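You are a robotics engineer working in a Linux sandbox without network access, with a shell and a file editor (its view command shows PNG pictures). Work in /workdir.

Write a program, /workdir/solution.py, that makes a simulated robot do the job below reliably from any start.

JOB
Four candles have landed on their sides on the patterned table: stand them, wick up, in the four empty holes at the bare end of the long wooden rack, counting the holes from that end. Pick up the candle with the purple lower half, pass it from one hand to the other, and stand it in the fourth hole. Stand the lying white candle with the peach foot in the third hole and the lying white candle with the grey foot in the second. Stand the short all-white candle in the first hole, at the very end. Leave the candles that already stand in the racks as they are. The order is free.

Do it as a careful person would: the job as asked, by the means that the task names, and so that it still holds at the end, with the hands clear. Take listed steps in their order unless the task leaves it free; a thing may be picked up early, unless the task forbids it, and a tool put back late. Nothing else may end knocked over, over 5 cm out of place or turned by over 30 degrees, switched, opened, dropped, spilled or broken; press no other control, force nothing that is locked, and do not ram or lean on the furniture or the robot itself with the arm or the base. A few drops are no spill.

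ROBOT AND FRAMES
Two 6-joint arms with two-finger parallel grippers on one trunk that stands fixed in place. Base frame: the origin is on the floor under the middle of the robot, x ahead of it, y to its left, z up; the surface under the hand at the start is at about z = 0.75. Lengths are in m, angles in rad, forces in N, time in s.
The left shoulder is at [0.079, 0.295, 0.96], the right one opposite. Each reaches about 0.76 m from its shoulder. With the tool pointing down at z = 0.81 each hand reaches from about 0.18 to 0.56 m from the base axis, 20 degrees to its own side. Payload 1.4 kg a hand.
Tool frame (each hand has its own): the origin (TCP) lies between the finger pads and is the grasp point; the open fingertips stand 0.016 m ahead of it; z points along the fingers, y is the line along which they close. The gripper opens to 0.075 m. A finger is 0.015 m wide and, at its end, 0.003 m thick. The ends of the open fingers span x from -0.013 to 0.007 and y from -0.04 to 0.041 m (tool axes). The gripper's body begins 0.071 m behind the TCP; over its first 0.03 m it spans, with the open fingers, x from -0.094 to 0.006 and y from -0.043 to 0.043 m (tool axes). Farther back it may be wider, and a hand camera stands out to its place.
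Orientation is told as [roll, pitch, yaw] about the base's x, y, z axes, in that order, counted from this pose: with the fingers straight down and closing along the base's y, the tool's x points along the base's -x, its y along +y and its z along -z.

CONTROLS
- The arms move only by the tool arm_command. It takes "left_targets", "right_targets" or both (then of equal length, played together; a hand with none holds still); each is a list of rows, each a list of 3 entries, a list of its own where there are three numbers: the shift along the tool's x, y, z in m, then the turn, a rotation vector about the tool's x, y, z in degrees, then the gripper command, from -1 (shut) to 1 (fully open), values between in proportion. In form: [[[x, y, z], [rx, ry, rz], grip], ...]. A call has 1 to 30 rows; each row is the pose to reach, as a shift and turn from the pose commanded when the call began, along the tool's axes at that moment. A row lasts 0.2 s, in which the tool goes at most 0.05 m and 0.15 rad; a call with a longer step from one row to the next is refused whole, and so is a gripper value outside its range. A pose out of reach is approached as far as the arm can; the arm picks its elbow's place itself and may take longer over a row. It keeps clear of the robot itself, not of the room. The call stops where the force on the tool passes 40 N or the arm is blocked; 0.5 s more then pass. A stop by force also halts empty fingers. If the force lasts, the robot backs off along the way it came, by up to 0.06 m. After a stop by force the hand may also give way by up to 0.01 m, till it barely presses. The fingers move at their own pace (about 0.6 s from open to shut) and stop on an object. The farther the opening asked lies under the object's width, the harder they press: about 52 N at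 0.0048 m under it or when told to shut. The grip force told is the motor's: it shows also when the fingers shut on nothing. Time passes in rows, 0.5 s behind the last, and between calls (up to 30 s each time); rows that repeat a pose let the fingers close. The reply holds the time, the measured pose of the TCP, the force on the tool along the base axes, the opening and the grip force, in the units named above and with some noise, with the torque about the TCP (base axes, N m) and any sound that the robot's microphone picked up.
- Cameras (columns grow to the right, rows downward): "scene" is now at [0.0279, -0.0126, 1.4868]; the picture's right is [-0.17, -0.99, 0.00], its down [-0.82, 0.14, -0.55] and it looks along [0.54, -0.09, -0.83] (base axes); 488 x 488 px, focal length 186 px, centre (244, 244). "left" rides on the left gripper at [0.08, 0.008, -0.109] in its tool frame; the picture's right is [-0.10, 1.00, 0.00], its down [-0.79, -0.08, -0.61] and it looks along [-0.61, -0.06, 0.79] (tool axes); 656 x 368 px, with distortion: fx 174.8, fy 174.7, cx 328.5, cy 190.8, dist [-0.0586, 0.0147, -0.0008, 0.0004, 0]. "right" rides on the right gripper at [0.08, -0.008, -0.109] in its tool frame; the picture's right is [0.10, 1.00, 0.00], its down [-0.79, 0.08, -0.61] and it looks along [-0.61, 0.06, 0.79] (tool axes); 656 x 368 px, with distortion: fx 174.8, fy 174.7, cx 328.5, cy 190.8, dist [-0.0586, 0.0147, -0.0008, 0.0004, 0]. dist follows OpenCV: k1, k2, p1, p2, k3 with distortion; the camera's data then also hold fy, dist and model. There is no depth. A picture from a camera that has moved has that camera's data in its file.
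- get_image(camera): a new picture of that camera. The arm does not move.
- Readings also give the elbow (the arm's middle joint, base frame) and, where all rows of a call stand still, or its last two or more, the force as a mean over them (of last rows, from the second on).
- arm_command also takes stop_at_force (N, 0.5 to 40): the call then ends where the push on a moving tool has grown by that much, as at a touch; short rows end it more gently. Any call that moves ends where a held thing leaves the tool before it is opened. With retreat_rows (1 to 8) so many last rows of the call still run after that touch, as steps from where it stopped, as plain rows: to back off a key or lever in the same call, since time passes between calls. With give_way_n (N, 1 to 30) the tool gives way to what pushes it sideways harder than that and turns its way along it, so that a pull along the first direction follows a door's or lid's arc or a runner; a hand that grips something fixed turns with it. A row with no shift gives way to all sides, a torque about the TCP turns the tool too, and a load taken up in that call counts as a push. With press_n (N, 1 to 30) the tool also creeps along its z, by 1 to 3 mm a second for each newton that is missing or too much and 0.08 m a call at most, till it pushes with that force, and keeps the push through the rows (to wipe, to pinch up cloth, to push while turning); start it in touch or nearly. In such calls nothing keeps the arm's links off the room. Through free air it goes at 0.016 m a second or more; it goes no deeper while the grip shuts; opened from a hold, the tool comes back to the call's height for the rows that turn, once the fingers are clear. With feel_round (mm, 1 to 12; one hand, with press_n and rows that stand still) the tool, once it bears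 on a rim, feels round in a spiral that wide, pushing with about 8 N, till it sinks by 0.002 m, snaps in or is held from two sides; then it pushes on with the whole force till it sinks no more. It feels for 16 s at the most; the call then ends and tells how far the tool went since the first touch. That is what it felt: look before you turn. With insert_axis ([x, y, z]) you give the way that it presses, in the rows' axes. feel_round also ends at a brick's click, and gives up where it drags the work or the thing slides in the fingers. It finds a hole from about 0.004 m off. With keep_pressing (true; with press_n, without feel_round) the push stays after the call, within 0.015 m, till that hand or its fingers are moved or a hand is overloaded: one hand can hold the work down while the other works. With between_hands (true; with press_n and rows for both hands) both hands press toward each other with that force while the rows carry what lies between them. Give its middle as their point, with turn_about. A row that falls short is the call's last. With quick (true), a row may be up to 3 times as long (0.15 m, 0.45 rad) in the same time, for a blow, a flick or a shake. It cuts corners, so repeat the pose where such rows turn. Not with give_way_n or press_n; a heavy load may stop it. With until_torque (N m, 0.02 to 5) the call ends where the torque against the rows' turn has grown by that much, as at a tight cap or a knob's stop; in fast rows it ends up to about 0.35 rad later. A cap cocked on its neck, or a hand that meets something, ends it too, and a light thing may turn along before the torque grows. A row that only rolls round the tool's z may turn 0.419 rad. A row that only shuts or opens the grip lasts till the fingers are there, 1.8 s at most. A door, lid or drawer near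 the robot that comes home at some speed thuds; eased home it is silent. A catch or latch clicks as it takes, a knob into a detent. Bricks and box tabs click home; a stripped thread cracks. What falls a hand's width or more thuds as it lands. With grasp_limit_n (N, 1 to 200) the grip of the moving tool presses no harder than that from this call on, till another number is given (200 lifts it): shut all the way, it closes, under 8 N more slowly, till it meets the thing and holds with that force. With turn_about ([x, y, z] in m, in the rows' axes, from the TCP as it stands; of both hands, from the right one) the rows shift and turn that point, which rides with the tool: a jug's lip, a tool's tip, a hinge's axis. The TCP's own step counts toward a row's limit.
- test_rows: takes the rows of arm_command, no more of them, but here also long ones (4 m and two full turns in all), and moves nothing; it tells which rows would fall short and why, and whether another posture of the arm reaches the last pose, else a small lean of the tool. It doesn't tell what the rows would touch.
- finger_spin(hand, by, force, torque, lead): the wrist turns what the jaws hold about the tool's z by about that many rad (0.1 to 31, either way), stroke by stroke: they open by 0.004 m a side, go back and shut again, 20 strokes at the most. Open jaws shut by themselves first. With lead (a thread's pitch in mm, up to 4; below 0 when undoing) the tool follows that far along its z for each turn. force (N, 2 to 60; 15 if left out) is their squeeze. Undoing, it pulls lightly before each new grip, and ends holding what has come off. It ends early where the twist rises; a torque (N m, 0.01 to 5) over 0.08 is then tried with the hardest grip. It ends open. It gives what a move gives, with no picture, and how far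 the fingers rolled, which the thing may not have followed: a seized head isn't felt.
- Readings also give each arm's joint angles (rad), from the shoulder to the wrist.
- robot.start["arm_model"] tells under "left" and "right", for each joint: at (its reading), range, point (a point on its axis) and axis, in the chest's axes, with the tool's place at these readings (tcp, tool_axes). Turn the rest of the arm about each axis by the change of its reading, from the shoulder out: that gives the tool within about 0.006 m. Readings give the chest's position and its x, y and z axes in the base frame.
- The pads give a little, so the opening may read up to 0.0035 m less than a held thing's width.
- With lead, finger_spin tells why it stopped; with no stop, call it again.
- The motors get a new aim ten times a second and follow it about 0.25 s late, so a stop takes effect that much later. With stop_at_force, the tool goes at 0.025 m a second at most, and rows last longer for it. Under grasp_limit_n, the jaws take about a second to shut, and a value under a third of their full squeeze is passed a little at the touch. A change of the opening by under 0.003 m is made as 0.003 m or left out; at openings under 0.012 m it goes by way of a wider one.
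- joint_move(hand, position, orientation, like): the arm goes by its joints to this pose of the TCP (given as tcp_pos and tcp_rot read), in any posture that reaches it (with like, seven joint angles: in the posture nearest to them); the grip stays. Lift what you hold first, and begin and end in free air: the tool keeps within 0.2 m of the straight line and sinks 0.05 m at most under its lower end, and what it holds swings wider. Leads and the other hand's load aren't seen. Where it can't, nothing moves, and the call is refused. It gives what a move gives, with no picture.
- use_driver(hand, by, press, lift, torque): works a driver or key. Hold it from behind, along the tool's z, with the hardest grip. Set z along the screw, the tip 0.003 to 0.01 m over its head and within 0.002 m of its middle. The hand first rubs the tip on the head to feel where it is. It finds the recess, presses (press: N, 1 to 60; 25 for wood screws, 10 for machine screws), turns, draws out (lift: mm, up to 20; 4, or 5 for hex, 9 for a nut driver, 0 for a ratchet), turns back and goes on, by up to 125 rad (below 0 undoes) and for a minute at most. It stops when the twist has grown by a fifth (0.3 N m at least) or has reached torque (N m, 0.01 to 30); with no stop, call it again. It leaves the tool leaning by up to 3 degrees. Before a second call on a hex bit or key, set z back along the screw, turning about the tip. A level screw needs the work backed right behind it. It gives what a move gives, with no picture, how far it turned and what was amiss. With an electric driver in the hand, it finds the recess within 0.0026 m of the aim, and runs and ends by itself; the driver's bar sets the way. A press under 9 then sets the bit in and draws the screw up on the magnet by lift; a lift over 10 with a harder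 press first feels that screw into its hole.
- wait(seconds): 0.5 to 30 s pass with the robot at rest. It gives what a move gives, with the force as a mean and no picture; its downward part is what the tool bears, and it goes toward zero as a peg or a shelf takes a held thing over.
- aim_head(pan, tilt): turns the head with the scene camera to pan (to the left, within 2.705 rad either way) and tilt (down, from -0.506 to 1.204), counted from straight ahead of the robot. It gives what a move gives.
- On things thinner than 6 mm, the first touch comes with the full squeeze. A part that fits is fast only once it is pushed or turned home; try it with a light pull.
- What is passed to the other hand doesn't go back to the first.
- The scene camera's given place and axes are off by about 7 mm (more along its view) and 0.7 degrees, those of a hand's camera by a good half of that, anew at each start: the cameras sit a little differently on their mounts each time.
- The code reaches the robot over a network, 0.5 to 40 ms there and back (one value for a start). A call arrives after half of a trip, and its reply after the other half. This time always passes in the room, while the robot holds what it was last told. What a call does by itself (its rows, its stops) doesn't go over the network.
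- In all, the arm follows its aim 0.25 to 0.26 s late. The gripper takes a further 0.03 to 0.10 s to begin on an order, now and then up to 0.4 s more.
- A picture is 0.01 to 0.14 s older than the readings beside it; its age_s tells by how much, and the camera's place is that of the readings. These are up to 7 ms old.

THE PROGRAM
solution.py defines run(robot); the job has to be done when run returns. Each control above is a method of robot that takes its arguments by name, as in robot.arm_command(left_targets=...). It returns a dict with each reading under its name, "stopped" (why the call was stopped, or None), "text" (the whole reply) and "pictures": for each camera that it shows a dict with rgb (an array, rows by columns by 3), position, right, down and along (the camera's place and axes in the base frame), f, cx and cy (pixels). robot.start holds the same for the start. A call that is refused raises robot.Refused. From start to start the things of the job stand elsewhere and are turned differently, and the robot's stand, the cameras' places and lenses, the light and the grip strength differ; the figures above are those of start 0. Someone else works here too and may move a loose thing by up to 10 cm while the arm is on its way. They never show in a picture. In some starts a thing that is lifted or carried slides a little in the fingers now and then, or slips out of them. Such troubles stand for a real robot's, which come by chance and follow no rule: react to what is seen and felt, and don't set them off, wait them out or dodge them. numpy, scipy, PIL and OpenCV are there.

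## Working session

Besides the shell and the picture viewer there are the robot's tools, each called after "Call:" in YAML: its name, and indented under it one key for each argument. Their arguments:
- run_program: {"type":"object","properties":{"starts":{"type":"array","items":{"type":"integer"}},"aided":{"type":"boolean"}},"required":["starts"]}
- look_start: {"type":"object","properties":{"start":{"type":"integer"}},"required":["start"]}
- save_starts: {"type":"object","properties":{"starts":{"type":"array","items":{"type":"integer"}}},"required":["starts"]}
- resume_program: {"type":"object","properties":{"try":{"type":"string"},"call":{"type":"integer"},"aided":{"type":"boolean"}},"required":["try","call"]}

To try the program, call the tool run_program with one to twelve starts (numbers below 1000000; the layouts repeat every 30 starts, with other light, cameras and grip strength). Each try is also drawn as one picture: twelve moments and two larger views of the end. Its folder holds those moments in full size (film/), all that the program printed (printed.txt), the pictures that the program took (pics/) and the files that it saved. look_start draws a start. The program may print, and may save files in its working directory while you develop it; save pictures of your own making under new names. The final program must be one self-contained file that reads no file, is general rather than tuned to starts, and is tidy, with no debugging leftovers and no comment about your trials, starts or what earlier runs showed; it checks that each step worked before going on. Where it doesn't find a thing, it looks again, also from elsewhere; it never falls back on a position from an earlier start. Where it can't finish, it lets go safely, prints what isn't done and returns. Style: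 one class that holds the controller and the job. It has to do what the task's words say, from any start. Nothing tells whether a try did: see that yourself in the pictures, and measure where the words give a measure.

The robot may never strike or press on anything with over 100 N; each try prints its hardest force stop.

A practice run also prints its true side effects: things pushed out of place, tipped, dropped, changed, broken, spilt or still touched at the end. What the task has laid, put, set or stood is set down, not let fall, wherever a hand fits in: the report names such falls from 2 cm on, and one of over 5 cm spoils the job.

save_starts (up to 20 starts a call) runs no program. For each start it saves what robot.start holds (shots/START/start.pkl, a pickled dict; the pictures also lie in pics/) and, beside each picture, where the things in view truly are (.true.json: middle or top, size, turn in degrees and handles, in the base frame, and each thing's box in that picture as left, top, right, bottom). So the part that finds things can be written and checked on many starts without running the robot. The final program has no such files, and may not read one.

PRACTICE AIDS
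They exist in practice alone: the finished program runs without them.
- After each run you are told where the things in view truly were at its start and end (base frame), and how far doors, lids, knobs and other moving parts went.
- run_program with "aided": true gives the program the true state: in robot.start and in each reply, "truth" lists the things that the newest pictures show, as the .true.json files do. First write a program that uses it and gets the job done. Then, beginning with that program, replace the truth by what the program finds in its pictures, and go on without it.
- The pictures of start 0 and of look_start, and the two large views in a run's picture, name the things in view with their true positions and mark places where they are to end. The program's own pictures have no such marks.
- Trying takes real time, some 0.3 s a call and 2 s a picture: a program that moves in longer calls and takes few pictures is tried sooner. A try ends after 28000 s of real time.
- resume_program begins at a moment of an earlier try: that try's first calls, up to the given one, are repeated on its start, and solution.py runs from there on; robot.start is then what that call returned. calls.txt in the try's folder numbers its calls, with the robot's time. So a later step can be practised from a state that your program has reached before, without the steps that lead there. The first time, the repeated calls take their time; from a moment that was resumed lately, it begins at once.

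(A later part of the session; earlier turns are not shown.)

```bash
cd /workdir; cat dev/p4_job.py
```

```text
# ---------------------------------------------------------------- the controller and the job

class CandleJob:
    """A step that doesn't work raises RuntimeError; the table is then surveyed and the candle
    tried again."""

    def __init__(self, robot):
        self.robot = robot
        self.state = robot.start
        self.arms = {hand: self.new_arm(hand) for hand in SIDE}
        self.head_error = 0.0
        self.cloth = None
        self.rack = None
        self.untried = {kind.hole for kind in CANDLES.values()}
        self.empty = set(self.untried)
        self.lying = {}
        self.standing = set()
        self.receiver = None

    def new_arm(self, hand):
        """What is kept about an arm. Shift and twist take its reading to its true pose; drift
        sums up by how much the sight of the rack has corrected that."""
        p, R = self.reading(hand)
        view = make_view(self.robot.get_image(camera=hand)["pictures"][hand])
        return SimpleNamespace(command=(p, R), opening=self.width(hand), shift=np.zeros(3), twist=np.eye(3),
                               lens_at=(view.p - p) @ R, lens_axes=R.T @ view.R, lens_trust=0.5,
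                               drift=np.zeros(3), located=False, carries=None, hold=None)

    # ---- readings

    def reading(self, hand):
        angles = Rotation.from_euler("xyz", self.state[f"{hand}_tcp_rot"])
        return np.array(self.state[f"{hand}_tcp_pos"]), angles.as_matrix() @ FINGERS_DOWN

    def width(self, hand):
        return self.state[f"{hand}_grip_width"]

    def pose(self, hand):
        p, R = self.reading(hand)
        return p + self.arms[hand].shift, R @ self.arms[hand].twist

    def as_reading(self, hand, p, R):
        return p - self.arms[hand].shift, R @ self.arms[hand].twist.T

    def stray(self, hand):
        """How far the hand is from its command, its turn counted as at the wrist's distance."""
        (p, R), (aim, axes) = self.reading(hand), self.arms[hand].command
        return norm(p - aim) + 0.15 * norm(turn_vector(R.T @ axes))

    def lag(self, hand):
        """How far the hand stays above its command; it grows as the hand bears on something."""
        return self.reading(hand)[0][2] - self.arms[hand].command[0][2]

    def carried(self, hand):
        return with_tool(self.arms[hand].hold, *self.pose(hand))

    # ---- moving

    def send(self, hand, commands, stride=0.03):
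        """Leads the arm through these commands, and checks that it and its load got there."""
        arm = self.arms[hand]
        path = [arm.command]
        for p, R in commands:
            p0, R0 = path[-1]
            swing = turn_vector(R0.T @ R)
            count = int(max(norm(p - p0) / stride, norm(swing) / 0.12)) + 1
            path += [(p0 + (p - p0) * k / count, R0 @ turn(swing * k / count)) for k in range(1, count + 1)]
        grip = float(np.clip(2 * arm.opening / FULL_OPENING - 1, -1, 1))
        for first in range(1, len(path), 24):
            (p0, R0), part, stray = arm.command, path[first:first + 24], self.stray(hand)
            rows = [[((p - p0) @ R0).tolist(), np.degrees(turn_vector(R0.T @ R)).tolist(), grip] for p, R in part]
            self.state = self.robot.arm_command(**{f"{hand}_targets": rows})
            arm.command = self.reading(hand) if self.state["stopped"] else part[-1]
            if self.state["stopped"] or self.stray(hand) > stray + 0.035:
                raise RuntimeError(f"the {hand} arm stopped short: {self.state['stopped'] or 'held back'}")
            if arm.carries and self.width(hand) < HELD_WIDTHS[0]:
                raise RuntimeError(f"the candle left the {hand} hand")

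    def move(self, hand, p, R, stride=0.02):
        self.send(hand, [self.as_reading(hand, p, R)], stride)

    def nudge(self, hand, shift, swing=np.zeros(3), stride=0.01):
        """Adds a shift and a turn to the command, which also makes up for the arm's lag."""
        p, R = self.arms[hand].command
        self.send(hand, [(p + shift, turn(swing) @ R)], stride)

    def correct(self, hand, p, R):
        """Nudges the hand by what it lacks of this pose."""
        now, axes = self.pose(hand)
        self.nudge(hand, p - now, turn_vector(R @ axes.T))

    def set_fingers(self, hand, opening):
        self.arms[hand].opening = opening
        self.send(hand, [self.arms[hand].command] * 2)

    def joint_room(self, hand, p, R):
        return arm_angles(hand, *self.as_reading(hand, p, R))[1]

    def clearance(self, points, ignore=()):
        """Each point's distance from the plate, the rack and the candles, lying or standing."""
        sway = 0.04 * (points[..., 2] - RACK_TOP_Z)
        gaps = [box_distance(points, *np.transpose(PLATE)), rack_distance(self.rack, points),
                rack_distance(self.rack, points, (HOLES_USED - 0.4) * HOLE_PITCH, 0.21) - sway]
        for hole in set(range(HOLES_USED)) - set(self.empty):
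            mouth = hole_mouth(self.rack, hole)
            gaps.append(segment_distance(points, mouth, mouth + 0.19 * UP) - RADIUS - sway)
        for name in set(self.lying) - set(ignore):
            gaps.append(segment_distance(points, *candle_points(name, self.lying[name])) - RADIUS)
        return np.min(gaps, 0)

    def hand_gap(self, hand, p, R, opening, ignore=()):
        return self.clearance(hand_points(hand, p, R, opening), ignore).min()

    def travel(self, hand, p, R):
        """Goes to a pose through free air, by the flattest of a set of arcs that keeps clear."""
        arm, (p0, R0) = self.arms[hand], self.pose(hand)
        start, end = (arm_angles(hand, *self.as_reading(hand, *pose))[0] for pose in ((p0, R0), (p, R)))
        count = int(max(norm(p - p0) / 0.025, norm(end - start) / 0.11)) + 3
        t = np.linspace(0, 1, count + 1)[1:, None]
        axes = tool_axes(start + t * (end - start)) @ arm.twist
        body = hand_points(hand, p0 + t * (p - p0), axes, max(self.width(hand), arm.opening))
        thickness = np.zeros(body.shape[1])
        if arm.carries:
            load = candle_points(arm.carries, arm.hold, 15) @ axes.swapaxes(1, 2)
            body = np.hstack([body, (p0 + t * (p - p0))[:, None] + load])
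            thickness = np.r_[thickness, [RADIUS] * 15]
        if self.stray(hand) > 0.025:
            arm.command = self.reading(hand)

        def arc(bulge):
            return p0 + t * (p - p0) + np.sin(np.pi * t) * bulge

        def cost(bulge):
            points = body + (np.sin(np.pi * t) * bulge)[:, None]
            gaps = (np.minimum(self.clearance(points), points[..., 2] - TABLE_Z) - thickness).min(1)
            tight = np.maximum(0.08 - self.joint_room(hand, arc(bulge), axes), 0)
            return 400 * np.sum(np.maximum(0.03 - gaps, 0) ** 2) + 20 * np.sum(tight ** 2) + norm(bulge - 0.02 * UP)

        bulge = min(box_corners((-0.07, -0.035, 0, 0.035), (-0.05, 0, 0.05), (0, 0.03, 0.07, 0.12)), key=cost)
        note('travel', hand, p, bulge, cost(bulge), 'gap', (self.clearance(body + (np.sin(np.pi * t) * bulge)[:, None]) - thickness).min(), 'stray', self.stray(hand))  #DEV
        self.send(hand, list(zip(*self.as_reading(hand, arc(bulge), axes))), 0.04)

    def park(self, hand):
        place = PARK * [1, SIDE[hand], 1]
        self.arms[hand].opening = FULL_OPENING
        if self.rack is None:
            self.move(hand, place, FINGERS_DOWN, 0.03)
        elif norm(self.pose(hand)[0] - place) > 0.05:
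            self.travel(hand, place, FINGERS_DOWN)

    # ---- looking

    def picture(self, camera):
        """A view from where the camera is believed to be, with the robot's own parts hidden."""
        view = make_view(self.robot.get_image(camera=camera)["pictures"][camera])
        if camera in self.arms:
            p, R = self.pose(camera)
            view.p, view.R = p + R @ self.arms[camera].lens_at, R @ self.arms[camera].lens_axes
        else:
            hide(view, box_corners(*PLATE), 1)
        for hand, arm in self.arms.items():
            p, R = self.pose(hand)
            parts = hand_parts(self.width(hand))[:-2 if hand == camera else None]
            if arm.carries:
                parts.append(np.vstack(parts[:4]))
            for part in parts:
                hide(view, p + part @ R.T, 2 if hand == camera else 5)
        balance(view, 0.6 if camera in self.arms else 1.3)
        record(self, camera, view)  #DEV
        return view

    def trust(self, hand, view):
        """Takes the hand's true pose from its registered view."""
        arm, (p, R) = self.arms[hand], self.reading(hand)
        seen = view.R @ arm.lens_axes.T
        arm.shift, arm.twist = view.p - seen @ arm.lens_at - p, R.T @ seen
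        if not self.arms[OTHER[hand]].located:
            self.arms[OTHER[hand]].shift = arm.shift
        arm.located = True

    def look_at_cloth(self, hand, view):
        """Registers the hand's view on the cloth; tells whether that worked."""
        spreads = (2, 6, 12) if self.arms[hand].located else (8, 12)
        found = any(register_on_cloth(view, self.cloth, self.pose(hand)[0], spread) for spread in spreads)
        if found:
            self.trust(hand, view)
        note('look', hand, getattr(view, 'match', 0), self.arms[hand].shift * 1000, np.degrees(turn_vector(self.arms[hand].twist)))  #DEV
        return found

    def look(self, hand):
        """The hand's view, registered on the cloth. Open fingers show how the camera is mounted."""
        arm, view = self.arms[hand], self.picture(hand)
        if self.width(hand) > 0.07:
            error, trust = find_fingers(view, *self.pose(hand), self.width(hand))
            if trust > arm.lens_trust:
                arm.lens_at, arm.lens_trust = arm.lens_at - error, trust
        if not self.look_at_cloth(hand, view):
            raise RuntimeError(f"the {hand} camera doesn't recognise the cloth")
        return view

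    def search(self, view, wanted=None):
        """Notes where the candles lie. The others may stay where they were last seen, but the
        one wanted has to show clearly in this view."""
        for hole in set(range(FULL_HOLES)) - set(self.empty):
            ring = hole_ring(hole, 0.014 if hole < HOLES_USED else 0.035, 8)
            hide(view, on_rack(self.rack, np.vstack([ring, ring + 0.18 * UP])), 0)
        options = {name: find_lying(view, name, self.rack) for name in CANDLES if name not in self.standing}
        view.options = {name: list(fits) for name, fits in options.items()}  #DEV
        for name, old in self.lying.items():
            if name != wanted:
                options[name].append(SimpleNamespace(foot=old.foot, axis=old.axis, score=(old.score + LEAST_SCORE) / 2))
        if wanted:
            options[wanted] = [fit for fit in options[wanted] if fit.score > 2 * LEAST_SCORE]
        self.lying = tell_apart(options)
        note('search', *[f'{n} {c.foot[0]:.3f} {c.foot[1]:.3f} {np.degrees(heading(c.axis)):.0f} {c.score:.2f};' for n, c in self.lying.items()])  #DEV

    def find_the_rack(self):
        """Turns the head till it sees the rack with its four empty holes."""
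        for pan, tilt in ((0, 0.72), (0, 0.9), (0.3, 0.72), (-0.3, 0.72)):
            self.state = self.robot.aim_head(pan=pan, tilt=tilt)
            view = self.picture("scene")
            rack = find_rack(view, self.empty, (-1, 1), 0.02)
            if rack:
                # The known spacing of the holes tells how high the camera truly is.
                self.head_error = (rack.origin[2] - RACK_TOP_Z) * view.R[:, 2] / view.R[2, 2]
                return SimpleNamespace(origin=rack.origin - self.head_error, axes=rack.axes)
        raise RuntimeError("the rack isn't found")

    def survey(self):
        """With both hands parked, finds the cloth, the rack and the candles from the head."""
        for hand in SIDE:
            self.park(hand)
        self.rack = self.rack or self.find_the_rack()
        view = self.picture("scene")
        view.p = view.p - self.head_error
        self.cloth = map_cloth(view)
        rack = self.empty and find_rack(view, self.empty, [round(np.linalg.det(self.rack.axes))])
        if rack and norm(rack.origin - self.rack.origin) > 0.003 and (
                rack_score(view, rack, self.empty) > rack_score(view, self.rack, self.empty) + 0.1):
            self.rack = rack
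        note('rack', self.rack.origin, self.rack.axes[0], view.rack_score, rack and rack.origin, np.array([hole_darkness(view, self.rack, hole) for hole in range(HOLES_USED)]), self.head_error)  #DEV
        self.empty = self.untried | {hole for hole in range(HOLES_USED) if hole_darkness(view, self.rack, hole) > 0.52}
        self.standing = {name for name, kind in CANDLES.items() if kind.hole not in self.empty}
        self.lying = {}
        self.search(view)

    def look_down_on(self, hand, place):
        """The hand's view from well above a place on the table."""
        def cost(p):
            gap = self.hand_gap(hand, p, FINGERS_DOWN, FULL_OPENING)
            return norm(p - above) + 10 * max(0.03 - gap, 0) + max(0.1 - self.joint_room(hand, p, FINGERS_DOWN), 0)

        above = np.r_[place[:2], TABLE_Z + 0.14]
        self.arms[hand].opening = FULL_OPENING
        self.travel(hand, min(above + box_corners(np.arange(-0.2, 0.15, 0.02), [0], (0, 0.05)), key=cost), FINGERS_DOWN)
        return self.look(hand)

    def follow_hold(self, hand, view, play=0.001):
        """Measures anew where the candle's foot is, as it may have slid in the fingers."""
        arm = self.arms[hand]
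        candle = trace_foot(view, self.carried(hand), np.clip(grip_height(arm.hold) - 0.015, 0.01, 0.045), play)
        if candle:
            arm.hold = in_tool(candle, *self.pose(hand))
        note('hold', hand, bool(candle), arm.hold.foot * 1000, view.traced)  #DEV
        return candle

    def look_at_rack(self, hand, view, spreads):
        """Registers the view on the rack, past the carried candle; tells whether that worked."""
        candle, R = self.carried(hand), self.pose(hand)[1]
        ring = level(np.arange(12) * np.pi / 6)[:, :2] @ [R[:, 1], np.cross(R[:, 1], candle.axis)] * RADIUS
        hide(view, np.vstack([candle.foot + ring, candle.foot + 0.1 * candle.axis + ring]), 1)
        found = any(register_on_rack(view, self.rack, self.empty, candle.foot, spread) for spread in spreads)
        if found:
            self.trust(hand, view)
            self.arms[hand].drift += self.carried(hand).foot - candle.foot
        return found

    # ---- picking up

    def plan_grasp(self, name, candle, holds, opening=GRASP_OPENING):
        """The best of each hand's holds for a candle that lies so; or None. Barely open, the
        fingers may wedge other lying candles aside."""
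        plans = []
        for hand in holds:
            for hold, merit in holds[hand]:
                p, R = hand_pose(hold, candle.foot, candle.axis, -UP)
                room = self.joint_room(hand, p + np.outer([-0.01, 0.04], UP), R).min()
                points = hand_points(hand, p + np.outer([0, 0.04], UP), R, opening)
< truncated lines 291-351 >
...ing on the way that it stays put, and lifts it."""
        arm, candle = self.arms[hand], self.lying[name]
        arm.opening = opening
        self.travel(hand, *hand_pose(hold, candle.foot + 0.04 * UP, candle.axis, -UP))
        for _ in range(5):
            seen = fit_lying(self.look(hand), name, candle)
            note('locate', (seen.foot - candle.foot) * 1000, np.degrees(heading(seen.axis)), seen.score)  #DEV
            moved = norm(candle_points(name, seen) - candle_points(name, candle)).max()
            if moved > 0.02 or seen.score < 0.4 * candle.score:
                raise RuntimeError("the candle isn't where it was")
            candle, (p, R) = seen, hand_pose(hold, seen.foot, seen.axis, -UP)
            if moved < 0.006 and abs((self.pose(hand)[0] - p) @ R[:, 1]) < (opening / 2 - RADIUS) / 2:
                break
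            self.correct(hand, p + 0.028 * UP, R)
        self.lower_to(hand, p, R)
        self.shut(hand)

        # The fingers have centred the candle, which still lies on the table.
        view, (p, R) = self.look(hand), self.pose(hand)
        axis = unit(np.cross(UP, R[:, 1]) * (np.cross(UP, R[:, 1]) @ seen.axis))
        below = p + np.cross(axis, R[:, 1]) * (TABLE_Z + RADIUS - p[2]) / np.cross(axis, R[:, 1])[2]
        arm.hold = meant = in_tool(SimpleNamespace(foot=below + (seen.foot - below) @ axis * axis, axis=axis), p, R)
        foot_shows = 0 < meant.foot[0] < 0.095 and (arm.lens_at - meant.foot) @ meant.axis > 0.015
        traced = not foot_shows or self.follow_hold(hand, view, 0.003)
        note('grasped', arm.hold.foot * 1000, arm.hold.axis, 'planned', hold.foot * 1000, 'lag', self.lag(hand), self.width(hand), norm(p - below), norm(arm.hold.foot - meant.foot))  #DEV
        if not traced or norm(arm.hold.foot - meant.foot) > 0.012 or norm(p - below) > 0.014:
            raise RuntimeError("the candle isn't held as meant")
        arm.carries = name
        del self.lying[name]
        self.nudge(hand, 0.04 * UP)

    # ---- passing over and laying down

    def plan_meeting(self, name, holds):
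        """The candle's foot and axis, and each hand's approach, that leave all three the most room."""
        def merit(meeting):
            foot, axis, approach = meeting
            line = candle_points(name, SimpleNamespace(foot=foot, axis=axis), 15)
            rooms, gaps = [], [self.clearance(line).min() - RADIUS]
            for hand in SIDE:
                p, R = hand_pose(holds[hand], foot, axis, approach[hand])
                p = p - np.outer([0, 0.06], approach[hand])
                rooms.append(self.joint_room(hand, p, R).min())
                gaps.append(self.hand_gap(hand, p, R, FULL_OPENING))
            self.info = np.array(gaps + rooms)  #DEV
            return 30 * min(*gaps, 0.035) + 5 * min(*rooms, 0.2) - norm(foot - [0.28, 0, TABLE_Z]) - abs(axis[1]) / 4

        meetings = []
        for yaw in np.arange(-0.6, 0.7, 0.3):
            axis, across = unit(level(yaw) + 0.36 * UP), level(yaw + np.pi / 2)
            approach = {hand: unit(np.cross(across, axis) - 1.4 * side * across) for hand, side in SIDE.items()}
            feet = box_corners(np.arange(0.23, 0.32, 0.02), np.arange(-0.16, 0.1, 0.04), (0.82, 0.85))
            meetings += [(foot, axis, approach) for foot in feet]
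        best = max(meetings, key=merit); merit(best); note('meeting', best[0], best[1], self.info); return best  #DEV
        return max(meetings, key=merit)

    def watch_offer(self, giver, taker):
        """Measures with the taker's camera how the candle sits in the giver's fingers."""
        arm, view, (p, R) = self.arms[giver], self.look(taker), self.pose(giver)
        candle = fit_pinched(view, arm.carries, self.carried(giver), p, R[:, 1])
        note('offer', view.fitted * 1000.1, candle.score)  #DEV
        if candle.score < 0.05:
            raise RuntimeError("the candle isn't offered as meant")
        arm.hold = in_tool(candle, p, R)
        return candle

    def pass_over(self, giver):
        """Passes the candle to the other hand, low over the table, and has that hand stand it."""
        taker, name = OTHER[giver], self.arms[giver].carries
        holds = {giver: self.arms[giver].hold, taker: make_hold(0.09, 22, 0.002)}
        foot, axis, approach = self.plan_meeting(name, holds)
        self.travel(giver, *hand_pose(holds[giver], foot, axis, approach[giver]))
        self.travel(taker, *hand_pose(holds[taker], foot - 0.06 * approach[taker], axis, approach[taker]))
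        self.look(giver)
        for distance in (0.03, 0, 0):
            candle = self.watch_offer(giver, taker)
            p, R = hand_pose(holds[taker], candle.foot - distance * approach[taker], candle.axis, approach[taker])
            note('taker at', (self.pose(taker)[0] - p) * 1000)  #DEV
            self.arms[taker].opening = GRASP_OPENING
            self.correct(taker, p, R)
        self.shut(taker)
        self.arms[taker].hold = in_tool(self.carried(giver), *self.pose(taker))
        self.arms[taker].carries, self.receiver = name, taker
        note('passed', self.arms[taker].hold.foot * 1000, self.arms[taker].hold.axis, 'planned', holds[taker].foot * 1000, holds[taker].axis)  #DEV
        self.let_go(giver, -0.06 * approach[giver])
        self.park(giver)

        # Alone, the taker's fingers centre the candle between them.
        hold = self.arms[taker].hold
        hold.foot, hold.axis = hold.foot * [1, 0, 1], unit(hold.axis * [1, 0, 1])
        if not self.follow_hold(taker, self.look(taker), 0.003):
            raise RuntimeError("the candle isn't held as meant")
        self.stand(taker)

    def let_go(self, hand, retreat):
        self.arms[hand].carries = None
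        self.set_fingers(hand, max(RELEASE_OPENING, self.arms[hand].opening))
        self.nudge(hand, retreat)

    def lay_down(self, hand):
        """Lays the carried candle on a free piece of cloth, where it is easy to pick up again."""
        arm, name = self.arms[hand], self.arms[hand].carries

        def merit(candle):
            line, (p, R) = candle_points(name, candle, 15), hand_pose(arm.hold, candle.foot, candle.axis, -UP)
            room = min(self.joint_room(hand, p + np.outer([0, 0.04], UP), R).min(), 0.08)
            gaps = min(self.clearance(line).min(), 0.035) + min(self.hand_gap(hand, p, R, RELEASE_OPENING), 0.015)
            bare = sample(self.cloth[0], (line[:, :2] - MAP_FROM) / CELL)[:, 3].mean()
            return 100 * room + 500 * gaps + 3 * bare - abs(heading(candle.axis)) - 2 * norm(line[7, :2] - [0.33, 0])

        grid = box_corners(np.arange(0.28, 0.41, 0.03), np.arange(-0.25, 0.21, 0.05), np.arange(-2, 2.1, 0.4))
        places = [SimpleNamespace(foot=[x, y, TABLE_Z + RADIUS] - level(yaw) * CANDLES[name].length / 2, axis=level(yaw))
                  for x, y, yaw in grid]
        places = sorted(places, key=merit, reverse=True)[:12]
        candle = next((c for c in places if self.plan_grasp(name, c, self.next_step(name)[1])), places[0])
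        note('lay', candle.foot, np.degrees(heading(candle.axis)))  #DEV
        p, R = hand_pose(arm.hold, candle.foot, candle.axis, -UP)
        self.travel(hand, p + 0.04 * UP, R)
        self.look_at_cloth(hand, self.picture(hand))
        self.lower_to(hand, p, R)
        self.let_go(hand, 0.045 * UP)
        self.lying[name] = candle

    # ---- standing up

    def plan_approach(self, hand, mouth):
        """The level direction from which the hand best reaches a hole."""
        def merit(yaw):
            p, R = hand_pose(self.arms[hand].hold, mouth - HOLE_DEPTH * UP, UP, level(yaw))
            gap = self.hand_gap(hand, p - np.outer([0, 0.05], level(yaw)), R, RELEASE_OPENING)
            return 100 * min(gap, 0.018) + 5 * min(self.joint_room(hand, p, R), 0.3) - abs(yaw + 0.2 * SIDE[hand])

        return level(max(np.radians(np.arange(-60, 61, 4)), key=merit))

    def steer(self, hand, shift, swing):
        """Shifts the carried candle's foot and turns the candle about it."""
        arm, lever = self.arms[hand], self.pose(hand)[0] - self.carried(hand).foot
        if norm(arm.drift) > 0.018:
            arm.shift = arm.shift - arm.drift
            raise RuntimeError("the rack doesn't stay put")
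        self.nudge(hand, shift + np.cross(swing, lever), swing, 0.006)

    def hover(self, hand, aim, axis, approach):
        """Brings the candle's foot just above the aim, where the hole still shows under it."""
        self.move(hand, *hand_pose(self.arms[hand].hold, aim + 0.024 * UP, axis, approach))
        for step in range(15):
            view = self.picture(hand)
            self.follow_hold(hand, view)
            if not self.look_at_rack(hand, view, (0.008, 0.02) if step == 0 else (0, 0.008, 0.02)):
                raise RuntimeError("the rack isn't where it was")
            note_insertion(self, hand, view, hole_mouth(self.rack, CANDLES[self.arms[hand].carries].hole))  #DEV
            candle = self.carried(hand)
            miss = candle.foot - aim - 0.011 * UP
            if norm(miss[:2]) < 0.002 and miss[2] < 0.003:
                return
            miss[2] *= not -0.007 < miss[2] < 0
            self.steer(hand, -0.8 * miss, 0.7 * np.cross(candle.axis, axis))
        raise RuntimeError("the hand doesn't come to rest above the hole")

    def enter_hole(self, hand, mouth, approach):
        """Lowers the foot into the hole by sight. If it comes to bear on the rim, it is slid
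        lightly to and fro, as one camera tells its distance least well."""
        axes = np.array([approach, np.cross(UP, approach), UP])
        held_up, touches, seen_foot = 0, 0, self.arms[hand].hold.foot
        for _ in range(70):
            view = self.picture(hand)
            self.look_at_rack(hand, view, [0])
            note_insertion(self, hand, view, mouth); note('   held', held_up * 1000, touches)  #DEV
            ahead, aside, height = axes @ (self.carried(hand).foot - mouth)
            if height < -0.006:
                return
            # Well above the rim, it is more likely the joints' friction that holds the hand up.
            preload = (0.007 if height < 0.003 else 0.013) + 0.0001 * touches
            if held_up > preload - 0.0015:
                touches += 1
                if touches % 14 == 2:
                    self.learn_from_touch(hand, seen_foot)
                    continue
            if touches > 42 or self.stray(hand) > 0.03:
                break
            sweep = -(0.002 + 0.00025 * touches) * np.sin(0.45 * touches)
            goal = sweep if touches or height < -0.001 else -SHORT_BY
            sink = min(max(0.4 * height, 0.003 if abs(aside) < 0.001 else 0.001), preload - held_up)
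            before = self.carried(hand).foot[2]
            self.steer(hand, np.clip([0.7 * (goal - ahead), -0.8 * aside, -sink], -0.004, 0.004) @ axes, np.zeros(3))
            sunk = before - self.carried(hand).foot[2]
            held_up = max(held_up + sink - sunk - 0.5 * max(sunk - 0.0003, 0), 0)
        raise RuntimeError("the candle doesn't go into its hole")

    def learn_from_touch(self, hand, seen_foot):
        """The foot rests on the rack, so its height tells how far it is along the line of sight."""
        arm, (p, R) = self.arms[hand], self.pose(hand)
        sight = unit(seen_foot - arm.lens_at)
        height = p[2] + R[2] @ seen_foot - RACK_TOP_Z
        farther = (height - np.clip(height, -0.0003, 0.001)) / max(-R[2] @ sight, 0.2)
        arm.hold.foot = seen_foot + (min(farther, 0.012) if farther > -0.011 else 0) * sight
        note('touch', farther * 1000)  #DEV

    def seat(self, hand, approach):
        """Lowers the candle to the bottom of its hole, rocking it if it jams."""
        bottom = RACK_TOP_Z - HOLE_DEPTH
        sink = self.carried(hand).foot[2] - bottom + 0.001
        for lean in (0.03, 0, -0.04, 0.08, -0.1, 0):
            self.steer(hand, -sink * UP, np.cross(self.carried(hand).axis, unit(UP + lean * approach)))
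            note('seated', (self.carried(hand).foot - hole_mouth(self.rack, CANDLES[self.arms[hand].carries].hole)) * 1000, self.lag(hand))  #DEV
            if self.carried(hand).foot[2] < bottom + 0.005:
                return
            sink = 0.003
        raise RuntimeError("the candle jams in its hole")

    def stand(self, hand):
        """Stands the carried candle in its hole and lets go."""
        arm, hole = self.arms[hand], CANDLES[self.arms[hand].carries].hole
        mouth = hole_mouth(self.rack, hole)
        approach = self.plan_approach(hand, mouth)
        self.travel(hand, *hand_pose(arm.hold, mouth + 0.06 * (UP - approach), unit(UP + 0.25 * approach), approach))
        view = self.picture(hand)
        self.follow_hold(hand, view)
        self.look_at_cloth(hand, view)
        note('stage', getattr(view, 'match', 0))  #DEV
        if not self.look_at_rack(hand, view, (0.008, 0.02)):
            raise RuntimeError("the rack isn't where it was")
        arm.drift = np.zeros(3)
        self.untried.discard(hole)
        self.hover(hand, mouth - SHORT_BY * approach, unit(UP + 0.11 * approach), approach)
        self.enter_hole(hand, mouth, approach)
        self.seat(hand, approach)
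        self.empty.remove(hole)
        self.let_go(hand, -0.06 * approach + 0.015 * UP)

    # ---- the job

    def recover(self):
        """After a setback, draws empty hands back and has a full one lay its candle down."""
        for hand, arm in self.arms.items():
            if self.width(hand) < HELD_WIDTHS[0]:
                arm.carries = None
        holder = max(SIDE, key=lambda hand: (self.arms[hand].carries is not None, hand == self.receiver))
        for hand in (OTHER[holder], holder):
            if hand == holder and self.arms[hand].carries:
                self.nudge(hand, (0.04 + max(self.lag(hand), 0)) * UP)
                self.lay_down(hand)
            elif self.arms[hand].opening < FULL_OPENING:
                self.let_go(hand, -0.04 * self.pose(hand)[1][:, 2])
                self.park(hand)

    def run(self):
        tries, setback = dict.fromkeys(ORDER, 0), False
        for rounds_left in range(ROUNDS, 0, -1):
            try:
                if setback:
                    self.recover()
                setback = False
                self.survey()
                waiting = [name for name in ORDER if name not in self.standing and tries[name] < TRIES]
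                if not waiting or rounds_left < 4:
                    break
                name = min(waiting, key=lambda name: tries[name] // 5)
                tries[name] += 1
                self.handle(name)
            except (RuntimeError, ValueError, self.robot.Refused) as error:
                print(f"Setback: {error}")
                setback = True
        for name in set(ORDER) - self.standing:
            print(f"Not done: the {name} candle doesn't stand in hole {CANDLES[name].hole + 1}.")


def run(robot):
    CandleJob(robot).run()
```

```bash
cd /workdir; sed -n 278,356p dev/p4_job.py; cat dev/p3_plan.py; cat dev/scramble.py; cat dev/ed.py dev/n.sh
```

```text
        return found

    # ---- picking up

    def plan_grasp(self, name, candle, holds, opening=GRASP_OPENING):
        """The best of each hand's holds for a candle that lies so; or None. Barely open, the
        fingers may wedge other lying candles aside."""
        plans = []
        for hand in holds:
            for hold, merit in holds[hand]:
                p, R = hand_pose(hold, candle.foot, candle.axis, -UP)
                room = self.joint_room(hand, p + np.outer([-0.01, 0.04], UP), R).min()
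                points = hand_points(hand, p + np.outer([0, 0.04], UP), R, opening)
                gap, firm_gap = (self.clearance(points, ignore).min() for ignore in ([name], self.lying))
                if room > 0.03 and (firm_gap if opening == WEDGE_OPENING else gap) > 0.003:
                    merit += 3 * min(room, 0.1) + 100 * min(gap, 0.008) + 0.2 * room + SIDE[hand] * p[1]
                    plans.append(SimpleNamespace(hand=hand, hold=hold, opening=opening, merit=merit))
                    plans[-1].info = (round(room, 2), round(gap, 3), round(grip_height(hold), 3), np.degrees(np.arcsin(-hold.axis[2])).round(), opening)  #DEV
        return max(plans, key=lambda plan: plan.merit, default=None)

    def next_step(self, name):
        """What has to be done with a candle once it is picked up, and each hand's holds for that."""
        if name == "purple" and not self.receiver:
            return self.pass_over, {hand: passing_holds() for hand in SIDE}
        hands = [self.receiver] if name == "purple" else SIDE
        return self.stand, {hand: standing_holds(self.arms[hand].lens_at) for hand in hands}

    def plan_pick(self, name):
        """How to pick a candle up and what to do with it; one that lies awkwardly is only laid
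        better. None if it isn't found or no hand can get at it."""
        step, holds = self.next_step(name)
        choices = (step, holds), (self.lay_down, dict.fromkeys(holds, moving_holds(name)))
        for opening, (action, holds) in itertools.product((GRASP_OPENING, WEDGE_OPENING), choices):
            plan = name in self.lying and self.plan_grasp(name, self.lying[name], holds, opening)
            if plan:
                note('plan', name, plan.hand, action.__name__, plan.info)  #DEV
                plan.action = action
                return plan
        return None

    def handle(self, name):
        """Has a hand look at a candle from above, pick it up and take its next step. Where the
        candle isn't seen, the hands look from other places."""
        lookouts = [(hand, np.array([0.28, side * y])) for hand, side in SIDE.items() for y in (0.05, 0.28)]
        looked = set()
        for _ in range(8):
            plan = self.plan_pick(name)
            if plan and plan.hand in looked:
                self.park(OTHER[plan.hand])
                self.grasp(plan.hand, name, plan.hold, plan.opening)
                return plan.action(plan.hand)
            if plan:
                hand, place = plan.hand, candle_points(name, self.lying[name]).mean(0)
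                looked.add(hand)
            elif lookouts:
                hand, place = lookouts.pop(0)
            else:
                break
            self.park(OTHER[hand])
            self.search(self.look_down_on(hand, place), name)
        raise RuntimeError(f"the {name} candle isn't found within reach")

    def lower_to(self, hand, p, R):
        """From just above a pose on the table, goes down to it till the hand bears lightly."""
        self.correct(hand, p + 0.01 * UP, R)
        self.nudge(hand, (p - 0.004 * UP - self.pose(hand)[0]).clip(-0.016, 0.016))

    def shut(self, hand):
        self.set_fingers(hand, 0)
        if not HELD_WIDTHS[0] < self.width(hand) < HELD_WIDTHS[1]:
            raise RuntimeError("the fingers missed the candle")

    def grasp(self, hand, name, hold, opening):
        """Goes down round the candle, looking on the way that it stays put, and lifts it."""
        arm, candle = self.arms[hand], self.lying[name]
        arm.opening = opening
        self.travel(hand, *hand_pose(hold, candle.foot + 0.04 * UP, candle.axis, -UP))
        for _ in range(5):
            seen = fit_lying(self.look(hand), name, candle)


# ---------------------------------------------------------------- the arm and the hand

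def arm_angles(hand, p, R):
    """For poses of the tool: the arm's heading, the wrist's pitch, swing and roll, and the
    least room that any joint has left (below zero: out of reach)."""
    wrist = p + R @ WRIST - [0.06, 0.3 * SIDE[hand], 0.96]
    yaw = np.arctan2(wrist[..., 1], wrist[..., 0])
    M = turn(-yaw[..., None] * UP) @ R @ FINGERS_DOWN
    pitch, swing = np.arctan2(M[..., 0, 2], M[..., 2, 2]), -np.arcsin(np.clip(M[..., 1, 2], -1, 1))
    roll = np.arctan2(M[..., 1, 0], M[..., 1, 1])
    out = norm(wrist[..., :2]) - 0.02 + 0.0739 * np.sin(pitch)
    up = wrist[..., 2] + 0.0739 * np.cos(pitch)
    span, rise, upper, fore = np.hypot(out, up), np.arctan2(up, out), 0.264, 0.2522

    def corner(a, b):
        return np.arccos(np.clip((a * a + span * span - b * b) / (2 * a * span), -1, 1))

    shoulder, forearm = np.pi / 2 - rise - corner(upper, fore), corner(fore, upper) - rise
    elbow = forearm + 1.8107 - shoulder
    bend = np.pi + pitch - shoulder - elbow
    room = np.min([1.536 - np.abs(bend), 1.536 - np.abs(swing), 2.059 - np.abs(roll), 2.0 - np.abs(yaw),
                   shoulder + 1.2, elbow - 0.35, 3.0 - elbow], 0)
    return np.stack([yaw, pitch, swing, roll], -1), room


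def tool_axes(angles):
    """The tool's rotation at the angles that arm_angles gives."""
    wrist = Rotation.from_euler("YXZ", angles[..., 1:]).as_matrix()
    return turn(angles[..., :1] * UP) @ wrist @ FINGERS_DOWN


def hand_parts(opening):
    """The corners of the hand's convex parts in the tool's frame; camera and stalk come last."""
    # A finger is a fin, given by (x, z, thickness).
    blade = [(0.005, 0.016, 0.003), (-0.007, 0.016, 0.003), (-0.05, -0.028, 0.017),
             (-0.05, -0.06, 0.025), (0.006, -0.06, 0.025)]
    heel = [(-0.05, -0.028, 0.017), (-0.097, -0.048, 0.025), (-0.097, -0.06, 0.025), (-0.05, -0.06, 0.025)]
    fingers = [np.array([(x, side * (opening / 2 + face * t), z) for x, z, t in part for face in (0, 1)])
               for side in (-1, 1) for part in (blade, heel)]
    return fingers + [box_corners((-0.097, 0.006), (-0.046, 0.046), (-0.085, -0.06)),
                      box_corners((-0.076, -0.012), (-0.032, 0.032), (-0.21, -0.085)),
                      box_corners((-0.012, 0.08), (-0.008, 0.008), (-0.125, -0.11)),
                      box_corners((0.07, 0.1), (-0.022, 0.022), (-0.133, -0.101))]


def cloud(parts):
    """Points about a centimetre apart on convex parts."""
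    t = np.linspace(0, 1, 11)[:, None]
    points = np.vstack(parts + [a + t * (b - a) for part in parts for a, b in itertools.combinations(part, 2)])
    return points[np.unique(np.round(points / 0.016), axis=0, return_index=True)[1]]


@functools.lru_cache(None)
def hand_clouds(opening):
    """The points of the hand, and those of the wrist's housing, which neither swings nor rolls."""
    housing = [box_corners((-0.09, -0.035), (-0.028, 0.028), (-0.034, 0.028)),
               box_corners((-0.05, 0.03), (-0.035, 0.035), (-0.1, -0.04))]
    return cloud(hand_parts(opening)), cloud(housing)


def hand_points(hand, p, R, opening):
    """Points all over the hand and its wrist, for one or a batch of the tool's poses."""
    R = np.broadcast_to(R, p.shape + (3,))
    frames = (p, R), (p + R @ WRIST, tool_axes(arm_angles(hand, p, R)[0] * [1, 1, 0, 0]))
    return np.concatenate([origin[..., None, :] + points @ axes.swapaxes(-1, -2)
                           for (origin, axes), points in zip(frames, hand_clouds(round(opening, 2)))], -2)


def find_fingers(view, p, R, opening):
    """How far, along the tool's axes, the dark fingers lie from where the tool's pose puts them
    in the hand's own picture, and how clearly they show (up to 1)."""
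    z = np.arange(-0.034, 0.015, 0.004)
    outer = np.c_[z * 0 + 0.005, np.interp(z, [-0.034, -0.01, 0.014], [0.0178, 0.008, 0.0036]), z]
    inner = np.linspace([-0.007, 0.0008, 0.016], [-0.0414, 0.0028, -0.0192], len(z))
    edges = [(edge + [0, opening / 2, 0]) * [1, side, 1] for side in (-1, 1) for edge in (outer, inner)]
    outward = np.array([-1, 1, 1, -1])[:, None, None] * [0, 0.0012, 0]
    light = np.log(view.rgb.max(2) + 10)

    def score(shifts):
        beside, on = (sample(light, project(view, p + (edges + way + shifts[:, None, None]) @ R.T))
                      for way in (outward, -outward))
        return np.tanh(2 * (beside - on)).mean((1, 2))

    shifts = box_corners(*[np.arange(-0.014, 0.015, 0.002)] * 3)
    return climb(score, shifts[np.argmax(score(shifts))], [0.001] * 3, 3)


def make_hold(grip_at, lean, depth=0.006):
    """A candle's pose in the tool's frame: gripped so far above its foot, the hand's camera on
    the side of the foot, and the wrist leaning toward the wick by lean degrees."""
    c, s = np.cos(np.radians(lean)), np.sin(np.radians(lean))
    axis = np.array([-c, 0, -s])
    return SimpleNamespace(foot=depth * np.array([-s, 0, c]) - grip_at * axis, axis=axis)


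def hand_pose(hold, foot, axis, approach):
    """The tool's pose that gives a held candle this pose, the fingers coming along approach."""
    def frame(axis, toward):
        toward = unit(toward - dot(toward, axis) * axis)
        return np.array([axis, toward, np.cross(axis, toward)])

    R = frame(axis, approach).T @ frame(hold.axis, UP)
    return foot - R @ hold.foot, R


def with_tool(candle, p, R):
    """A candle's pose in the tool's frame, taken to the frame in which the tool has this pose."""
    return SimpleNamespace(foot=p + R @ candle.foot, axis=R @ candle.axis)


def in_tool(candle, p, R):
    return SimpleNamespace(foot=(candle.foot - p) @ R, axis=candle.axis @ R)


def grip_height(hold):
    return -hold.foot @ hold.axis


def standing_holds(lens_at):
    """Holds, with their merit, in which the hand's camera stays off the table as the candle is
    stood up and sees its foot; the steeper it looks down on the foot, the better."""
    holds = []
    for grip_at, lean in itertools.product(np.arange(0.056, 0.1, 0.003), range(6, 25, 3)):
        hold = make_hold(grip_at, lean)
        eye = lens_at - hold.foot
        if eye @ hold.axis > 0.029 and eye[0] > -0.002:
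            holds.append((hold, 30 * eye @ hold.axis))
    return holds


def passing_holds():
    """Holds, with their merit, that leave room on the candle for the other hand."""
    return [(make_hold(0.033, lean), -lean / 10) for lean in range(-15, -2, 3)]


def moving_holds(name):
    """Any holds near the middle, either way round, with their merit."""
    length, holds = CANDLES[name].length, []
    for share, lean in itertools.product(np.arange(0.2, 0.81, 0.1), (-20, -10, 0, 10)):
        hold, merit = make_hold(share * length, lean), -2 * abs(share - 0.45) - abs(lean) / 50
        holds += [(hold, merit), (SimpleNamespace(foot=hold.foot + length * hold.axis, axis=-hold.axis), merit - 0.5)]
    return holds


def prepare(job):
    """Dev only: lays some candles anew at random, as an outside push might leave them."""
    rng=np.random.default_rng(int(abs(job.state['left_tcp_pos'][0])*1e4+abs(job.state['right_tcp_pos'][1])*1e7))
    job.survey(); names=list(rng.permutation(['short','peach','grey'])[:1])+['purple']
    for name in names:
        def put(hand):
            arm=job.arms[hand]
            for k in range(3000):
                yaw=rng.uniform(-1,1)*(1.6 if rng.random()<0.7 else 3.1); mid=middle+level(rng.uniform(0,6.3))*rng.uniform(0.05,0.11)
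                c=SimpleNamespace(foot=mid-level(yaw)*CANDLES[name].length/2,axis=level(yaw)); p,R=hand_pose(arm.hold,c.foot,c.axis,-UP)
                if abs(yaw)>0.6 and job.joint_room(hand,p+np.outer([0,0.04],UP),R).min()>0.05 and job.clearance(candle_points(name,c,15)).min()>0.014 and job.hand_gap(hand,p,R,0.04)>0.004: break
            job.travel(hand,p+0.04*UP,R); job.look(hand); job.lower_to(hand,p,R); job.let_go(hand,0.045*UP); job.lying[name]=c
            print('scrambled',name,mid[:2].round(2),round(np.degrees(yaw)))
        job.next_step=lambda n:(put,dict.fromkeys(SIDE,[h for h in moving_holds(n) if rng.random()<0.5]))
        for _ in range(3):
            try:
                middle=candle_points(name,job.lying[name]).mean(0); job.handle(name); job.survey(); break
            except RuntimeError as e: print('prep',e); job.recover(); job.survey()
        del job.next_step
def sub(f,*pairs):
    f='/workdir/dev/'+f; s=open(f).read()
    for a,b in zip(pairs[::2],pairs[1::2]):
        if isinstance(a,tuple):
            assert s.count(a[0])==1,(a[0],s.count(a[0])); i=s.index(a[0]); j=s.index(a[1],i+1) if a[1] else len(s); s=s[:i]+b+s[j:]
        else:
            assert s.count(a)==1,(a,s.count(a)); s=s.replace(a,b)
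    open(f,'w').write(s)
# n.sh RUN pattern [from to]
f=$(ls -d /workdir/runs/$1 | tail -1)/notes.txt
awk -v a=${3:-0} -v b=${4:-99999} '{c=substr($1,2)+0} c>=a && c<=b' $f | grep -E "$2" | cut -c1-170
```

```bash
cd /workdir; ls runs | tail -8; bash dev/n.sh 019_start32 'PRINT|REPLY|search|plan |lay |travel' | cut -c1-220 | head -70
```

```text
018_start17
018_start18
019_start30
019_start31
019_start32
019_start33
019_start34
019_start35
c7 p1 search short 0.267 -0.108 0 0.47; grey 0.228 0.009 0 0.49; peach 0.232 0.107 0 0.40; purple 0.267 -0.208 -1 0.37;
c7 p1 plan short right put (0.780 0.036 0.065 0.000 0.050)
c7 p1 travel right [0.348 -0.108 0.890] [0.000 0.000 0.030] 0.010 gap 0.099 stray 0.002
c9 p2 search short 0.268 -0.109 0 0.49; grey 0.231 0.008 0 0.37; peach 0.232 0.107 1 0.38; purple 0.268 -0.209 0 0.25;
c9 p2 plan short right put (0.910 0.052 0.065 -10.000 0.050)
c9 p2 travel right [0.333 -0.109 0.807] [0.000 0.000 0.030] 0.010 gap 0.035 stray 0.004
c16 p4 travel right [0.279 -0.128 0.805] [0.000 0.000 0.030] 0.010 gap 0.030 stray 0.011
c22 p5 PRINT scrambled short [0.290 -0.110] 58
c22 p5 travel right [0.250 -0.450 1.000] [0.000 0.000 0.030] 0.010 gap 0.029 stray 0.009
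c24 p6 search short 0.246 -0.180 59 0.49; grey 0.228 0.009 0 0.49; peach 0.231 0.107 0 0.40; purple 0.268 -0.209 -0 0.36;
c24 p6 plan purple right put (0.890 0.027 0.108 -10.000 0.050)
c24 p6 travel right [0.376 -0.209 0.890] [0.000 0.000 0.030] 0.010 gap 0.107 stray 0.004
c26 p7 search short 0.245 -0.180 58 0.49; grey 0.230 0.008 0 0.36; peach 0.227 0.107 1 0.30; purple 0.268 -0.209 0 0.36;
c26 p7 plan purple right put (0.860 0.012 0.108 0.000 0.050)
c26 p7 travel right [0.376 -0.209 0.807] [0.000 0.000 0.030] 0.010 gap 0.035 stray 0.004
c28 p8 PRINT prep the candle isn't where it was
c30 p8 travel right [0.250 -0.450 1.000] [0.000 0.000 0.030] 0.010 gap 0.071 stray 0.010
c32 p9 search short 0.324 -0.047 -120 0.49; grey 0.228 0.009 0 0.49; peach 0.231 0.107 0 0.41; purple 0.332 -0.233 -1 0.35;
c32 p9 plan purple right put (0.730 0.015 0.108 0.000 0.050)
c32 p9 travel right [0.440 -0.235 0.890] [0.000 0.000 0.030] 0.010 gap 0.084 stray 0.004
c34 p10 search short 0.324 -0.047 -120 0.30; grey 0.228 0.009 0 0.30; peach 0.231 0.107 0 0.25; purple 0.333 -0.233 -0 0.28;
c34 p10 plan purple right put (0.730 0.013 0.108 0.000 0.050)
c34 p10 travel right [0.441 -0.234 0.807] [0.000 0.000 0.030] 0.076 gap 0.017 stray 0.004
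c41 p12 travel right [0.549 -0.246 0.808] [0.000 0.000 0.120] 0.361 gap 0.009 stray 0.012
c47 p13 PRINT scrambled purple [0.550 -0.240] -90
c47 p13 travel right [0.250 -0.450 1.000] [0.000 0.000 0.030] 0.010 gap 0.030 stray 0.014
c49 p14 search short 0.324 -0.047 -120 0.50; grey 0.228 0.009 0 0.49; peach 0.231 0.107 0 0.41;
c50 p15 search short 0.324 -0.046 -120 0.50; grey 0.228 0.009 0 0.49; peach 0.232 0.107 0 0.41;
c50 p15 plan short left stand (0.040 0.027 0.080 15.000 0.050)
c50 p15 travel left [0.284 -0.116 0.890] [0.000 0.000 0.030] 0.010 gap 0.081 stray 0.002
c53 p16 search short 0.245 -0.179 58 0.49; grey 0.228 0.009 0 0.30; peach 0.233 0.108 0 0.39; purple 0.284 0.500 -72 0.10;
c53 p16 plan short right stand (0.340 0.006 0.089 21.000 0.050)
c53 p16 travel left [0.250 0.450 1.000] [0.000 0.000 0.030] 0.010 gap 0.077 stray 0.006
c55 p16 travel right [0.287 -0.110 0.890] [0.000 0.000 0.030] 0.010 gap 0.095 stray 0.003
c57 p17 search short 0.245 -0.180 59 0.45; grey 0.227 0.008 0 0.22; peach 0.233 0.108 0 0.35; purple 0.284 0.500 -72 0.10;
c57 p17 plan short right stand (0.400 0.006 0.089 21.000 0.050)
c57 p17 travel right [0.292 -0.104 0.807] [0.000 0.000 0.030] 0.010 gap 0.036 stray 0.004
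c64 p19 travel right [0.465 -0.150 0.946] [0.000 0.000 0.030] 0.010 gap 0.050 stray 0.008
c88 p30 travel right [0.250 -0.450 1.000] [0.000 0.000 0.030] 0.010 gap 0.051 stray 0.007
c90 p31 search grey 0.228 0.009 0 0.49; peach 0.231 0.107 0 0.40; purple 0.548 -0.135 -91 0.12;
c90 p31 plan peach left stand (0.610 0.009 0.086 12.000 0.050)
c90 p31 travel left [0.318 0.108 0.890] [0.000 0.000 0.030] 0.010 gap 0.035 stray 0.002
c92 p32 search grey 0.233 0.009 0 0.30; peach 0.232 0.109 0 0.45; purple 0.548 -0.135 -91 0.11;
c92 p32 plan peach left stand (0.580 0.009 0.086 12.000 0.050)
c92 p32 travel left [0.318 0.109 0.807] [-0.035 0.000 0.030] 0.210 gap 0.009 stray 0.005
c99 p34 travel left [0.467 -0.040 0.942] [-0.070 0.000 0.070] 0.127 gap 0.020 stray 0.010
c125 p46 travel left [0.250 0.450 1.000] [0.000 0.000 0.030] 0.010 gap 0.040 stray 0.007
c127 p47 search grey 0.228 0.008 0 0.48; purple 0.548 -0.135 -91 0.11;
c127 p47 plan grey left stand (0.400 0.008 0.080 15.000 0.050)
c127 p47 travel left [0.335 0.009 0.890] [0.000 0.000 0.030] 0.010 gap 0.031 stray 0.004
c129 p48 search grey 0.230 0.009 0 0.46; purple 0.537 -0.139 -84 0.15;
c129 p48 plan grey left stand (0.460 0.009 0.086 12.000 0.050)
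c129 p48 travel left [0.316 0.009 0.807] [-0.035 0.000 0.030] 0.210 gap 0.009 stray 0.004
c136 p50 travel left [0.436 -0.083 0.940] [-0.035 0.000 0.120] 0.127 gap 0.023 stray 0.013
c162 p62 travel left [0.250 0.450 1.000] [0.000 0.000 0.030] 0.010 gap 0.045 stray 0.010
c165 p63 search purple 0.548 -0.135 -91 0.12;
c165 p63 plan purple right lay_down (0.360 0.012 0.130 0.000 0.050)
c165 p63 travel right [0.506 -0.243 0.890] [0.000 0.000 0.030] 0.012 gap 0.028 stray 0.002
c167 p64 search
c167 p64 travel right [0.250 -0.450 1.000] [0.000 0.000 0.030] 0.010 gap 0.040 stray 0.004
c168 p64 travel left [0.280 0.050 0.890] [0.000 0.000 0.030] 0.010 gap 0.075 stray 0.002
c170 p65 search
c170 p65 travel left [0.280 0.280 0.890] [0.000 0.000 0.030] 0.010 gap 0.036 stray 0.006
c172 p66 search
c172 p66 travel left [0.250 0.450 1.000] [0.000 0.000 0.030] 0.010 gap 0.053 stray 0.002
c173 p66 travel right [0.280 -0.050 0.890] [0.000 0.000 0.030] 0.010 gap 0.078 stray 0.004
c175 p67 search
c175 p67 travel right [0.280 -0.280 0.890] [0.000 0.000 0.030] 0.010 gap 0.069 stray 0.005
c177 p68 search
c177 p68 PRINT Setback: the purple candle isn't found within reach
```

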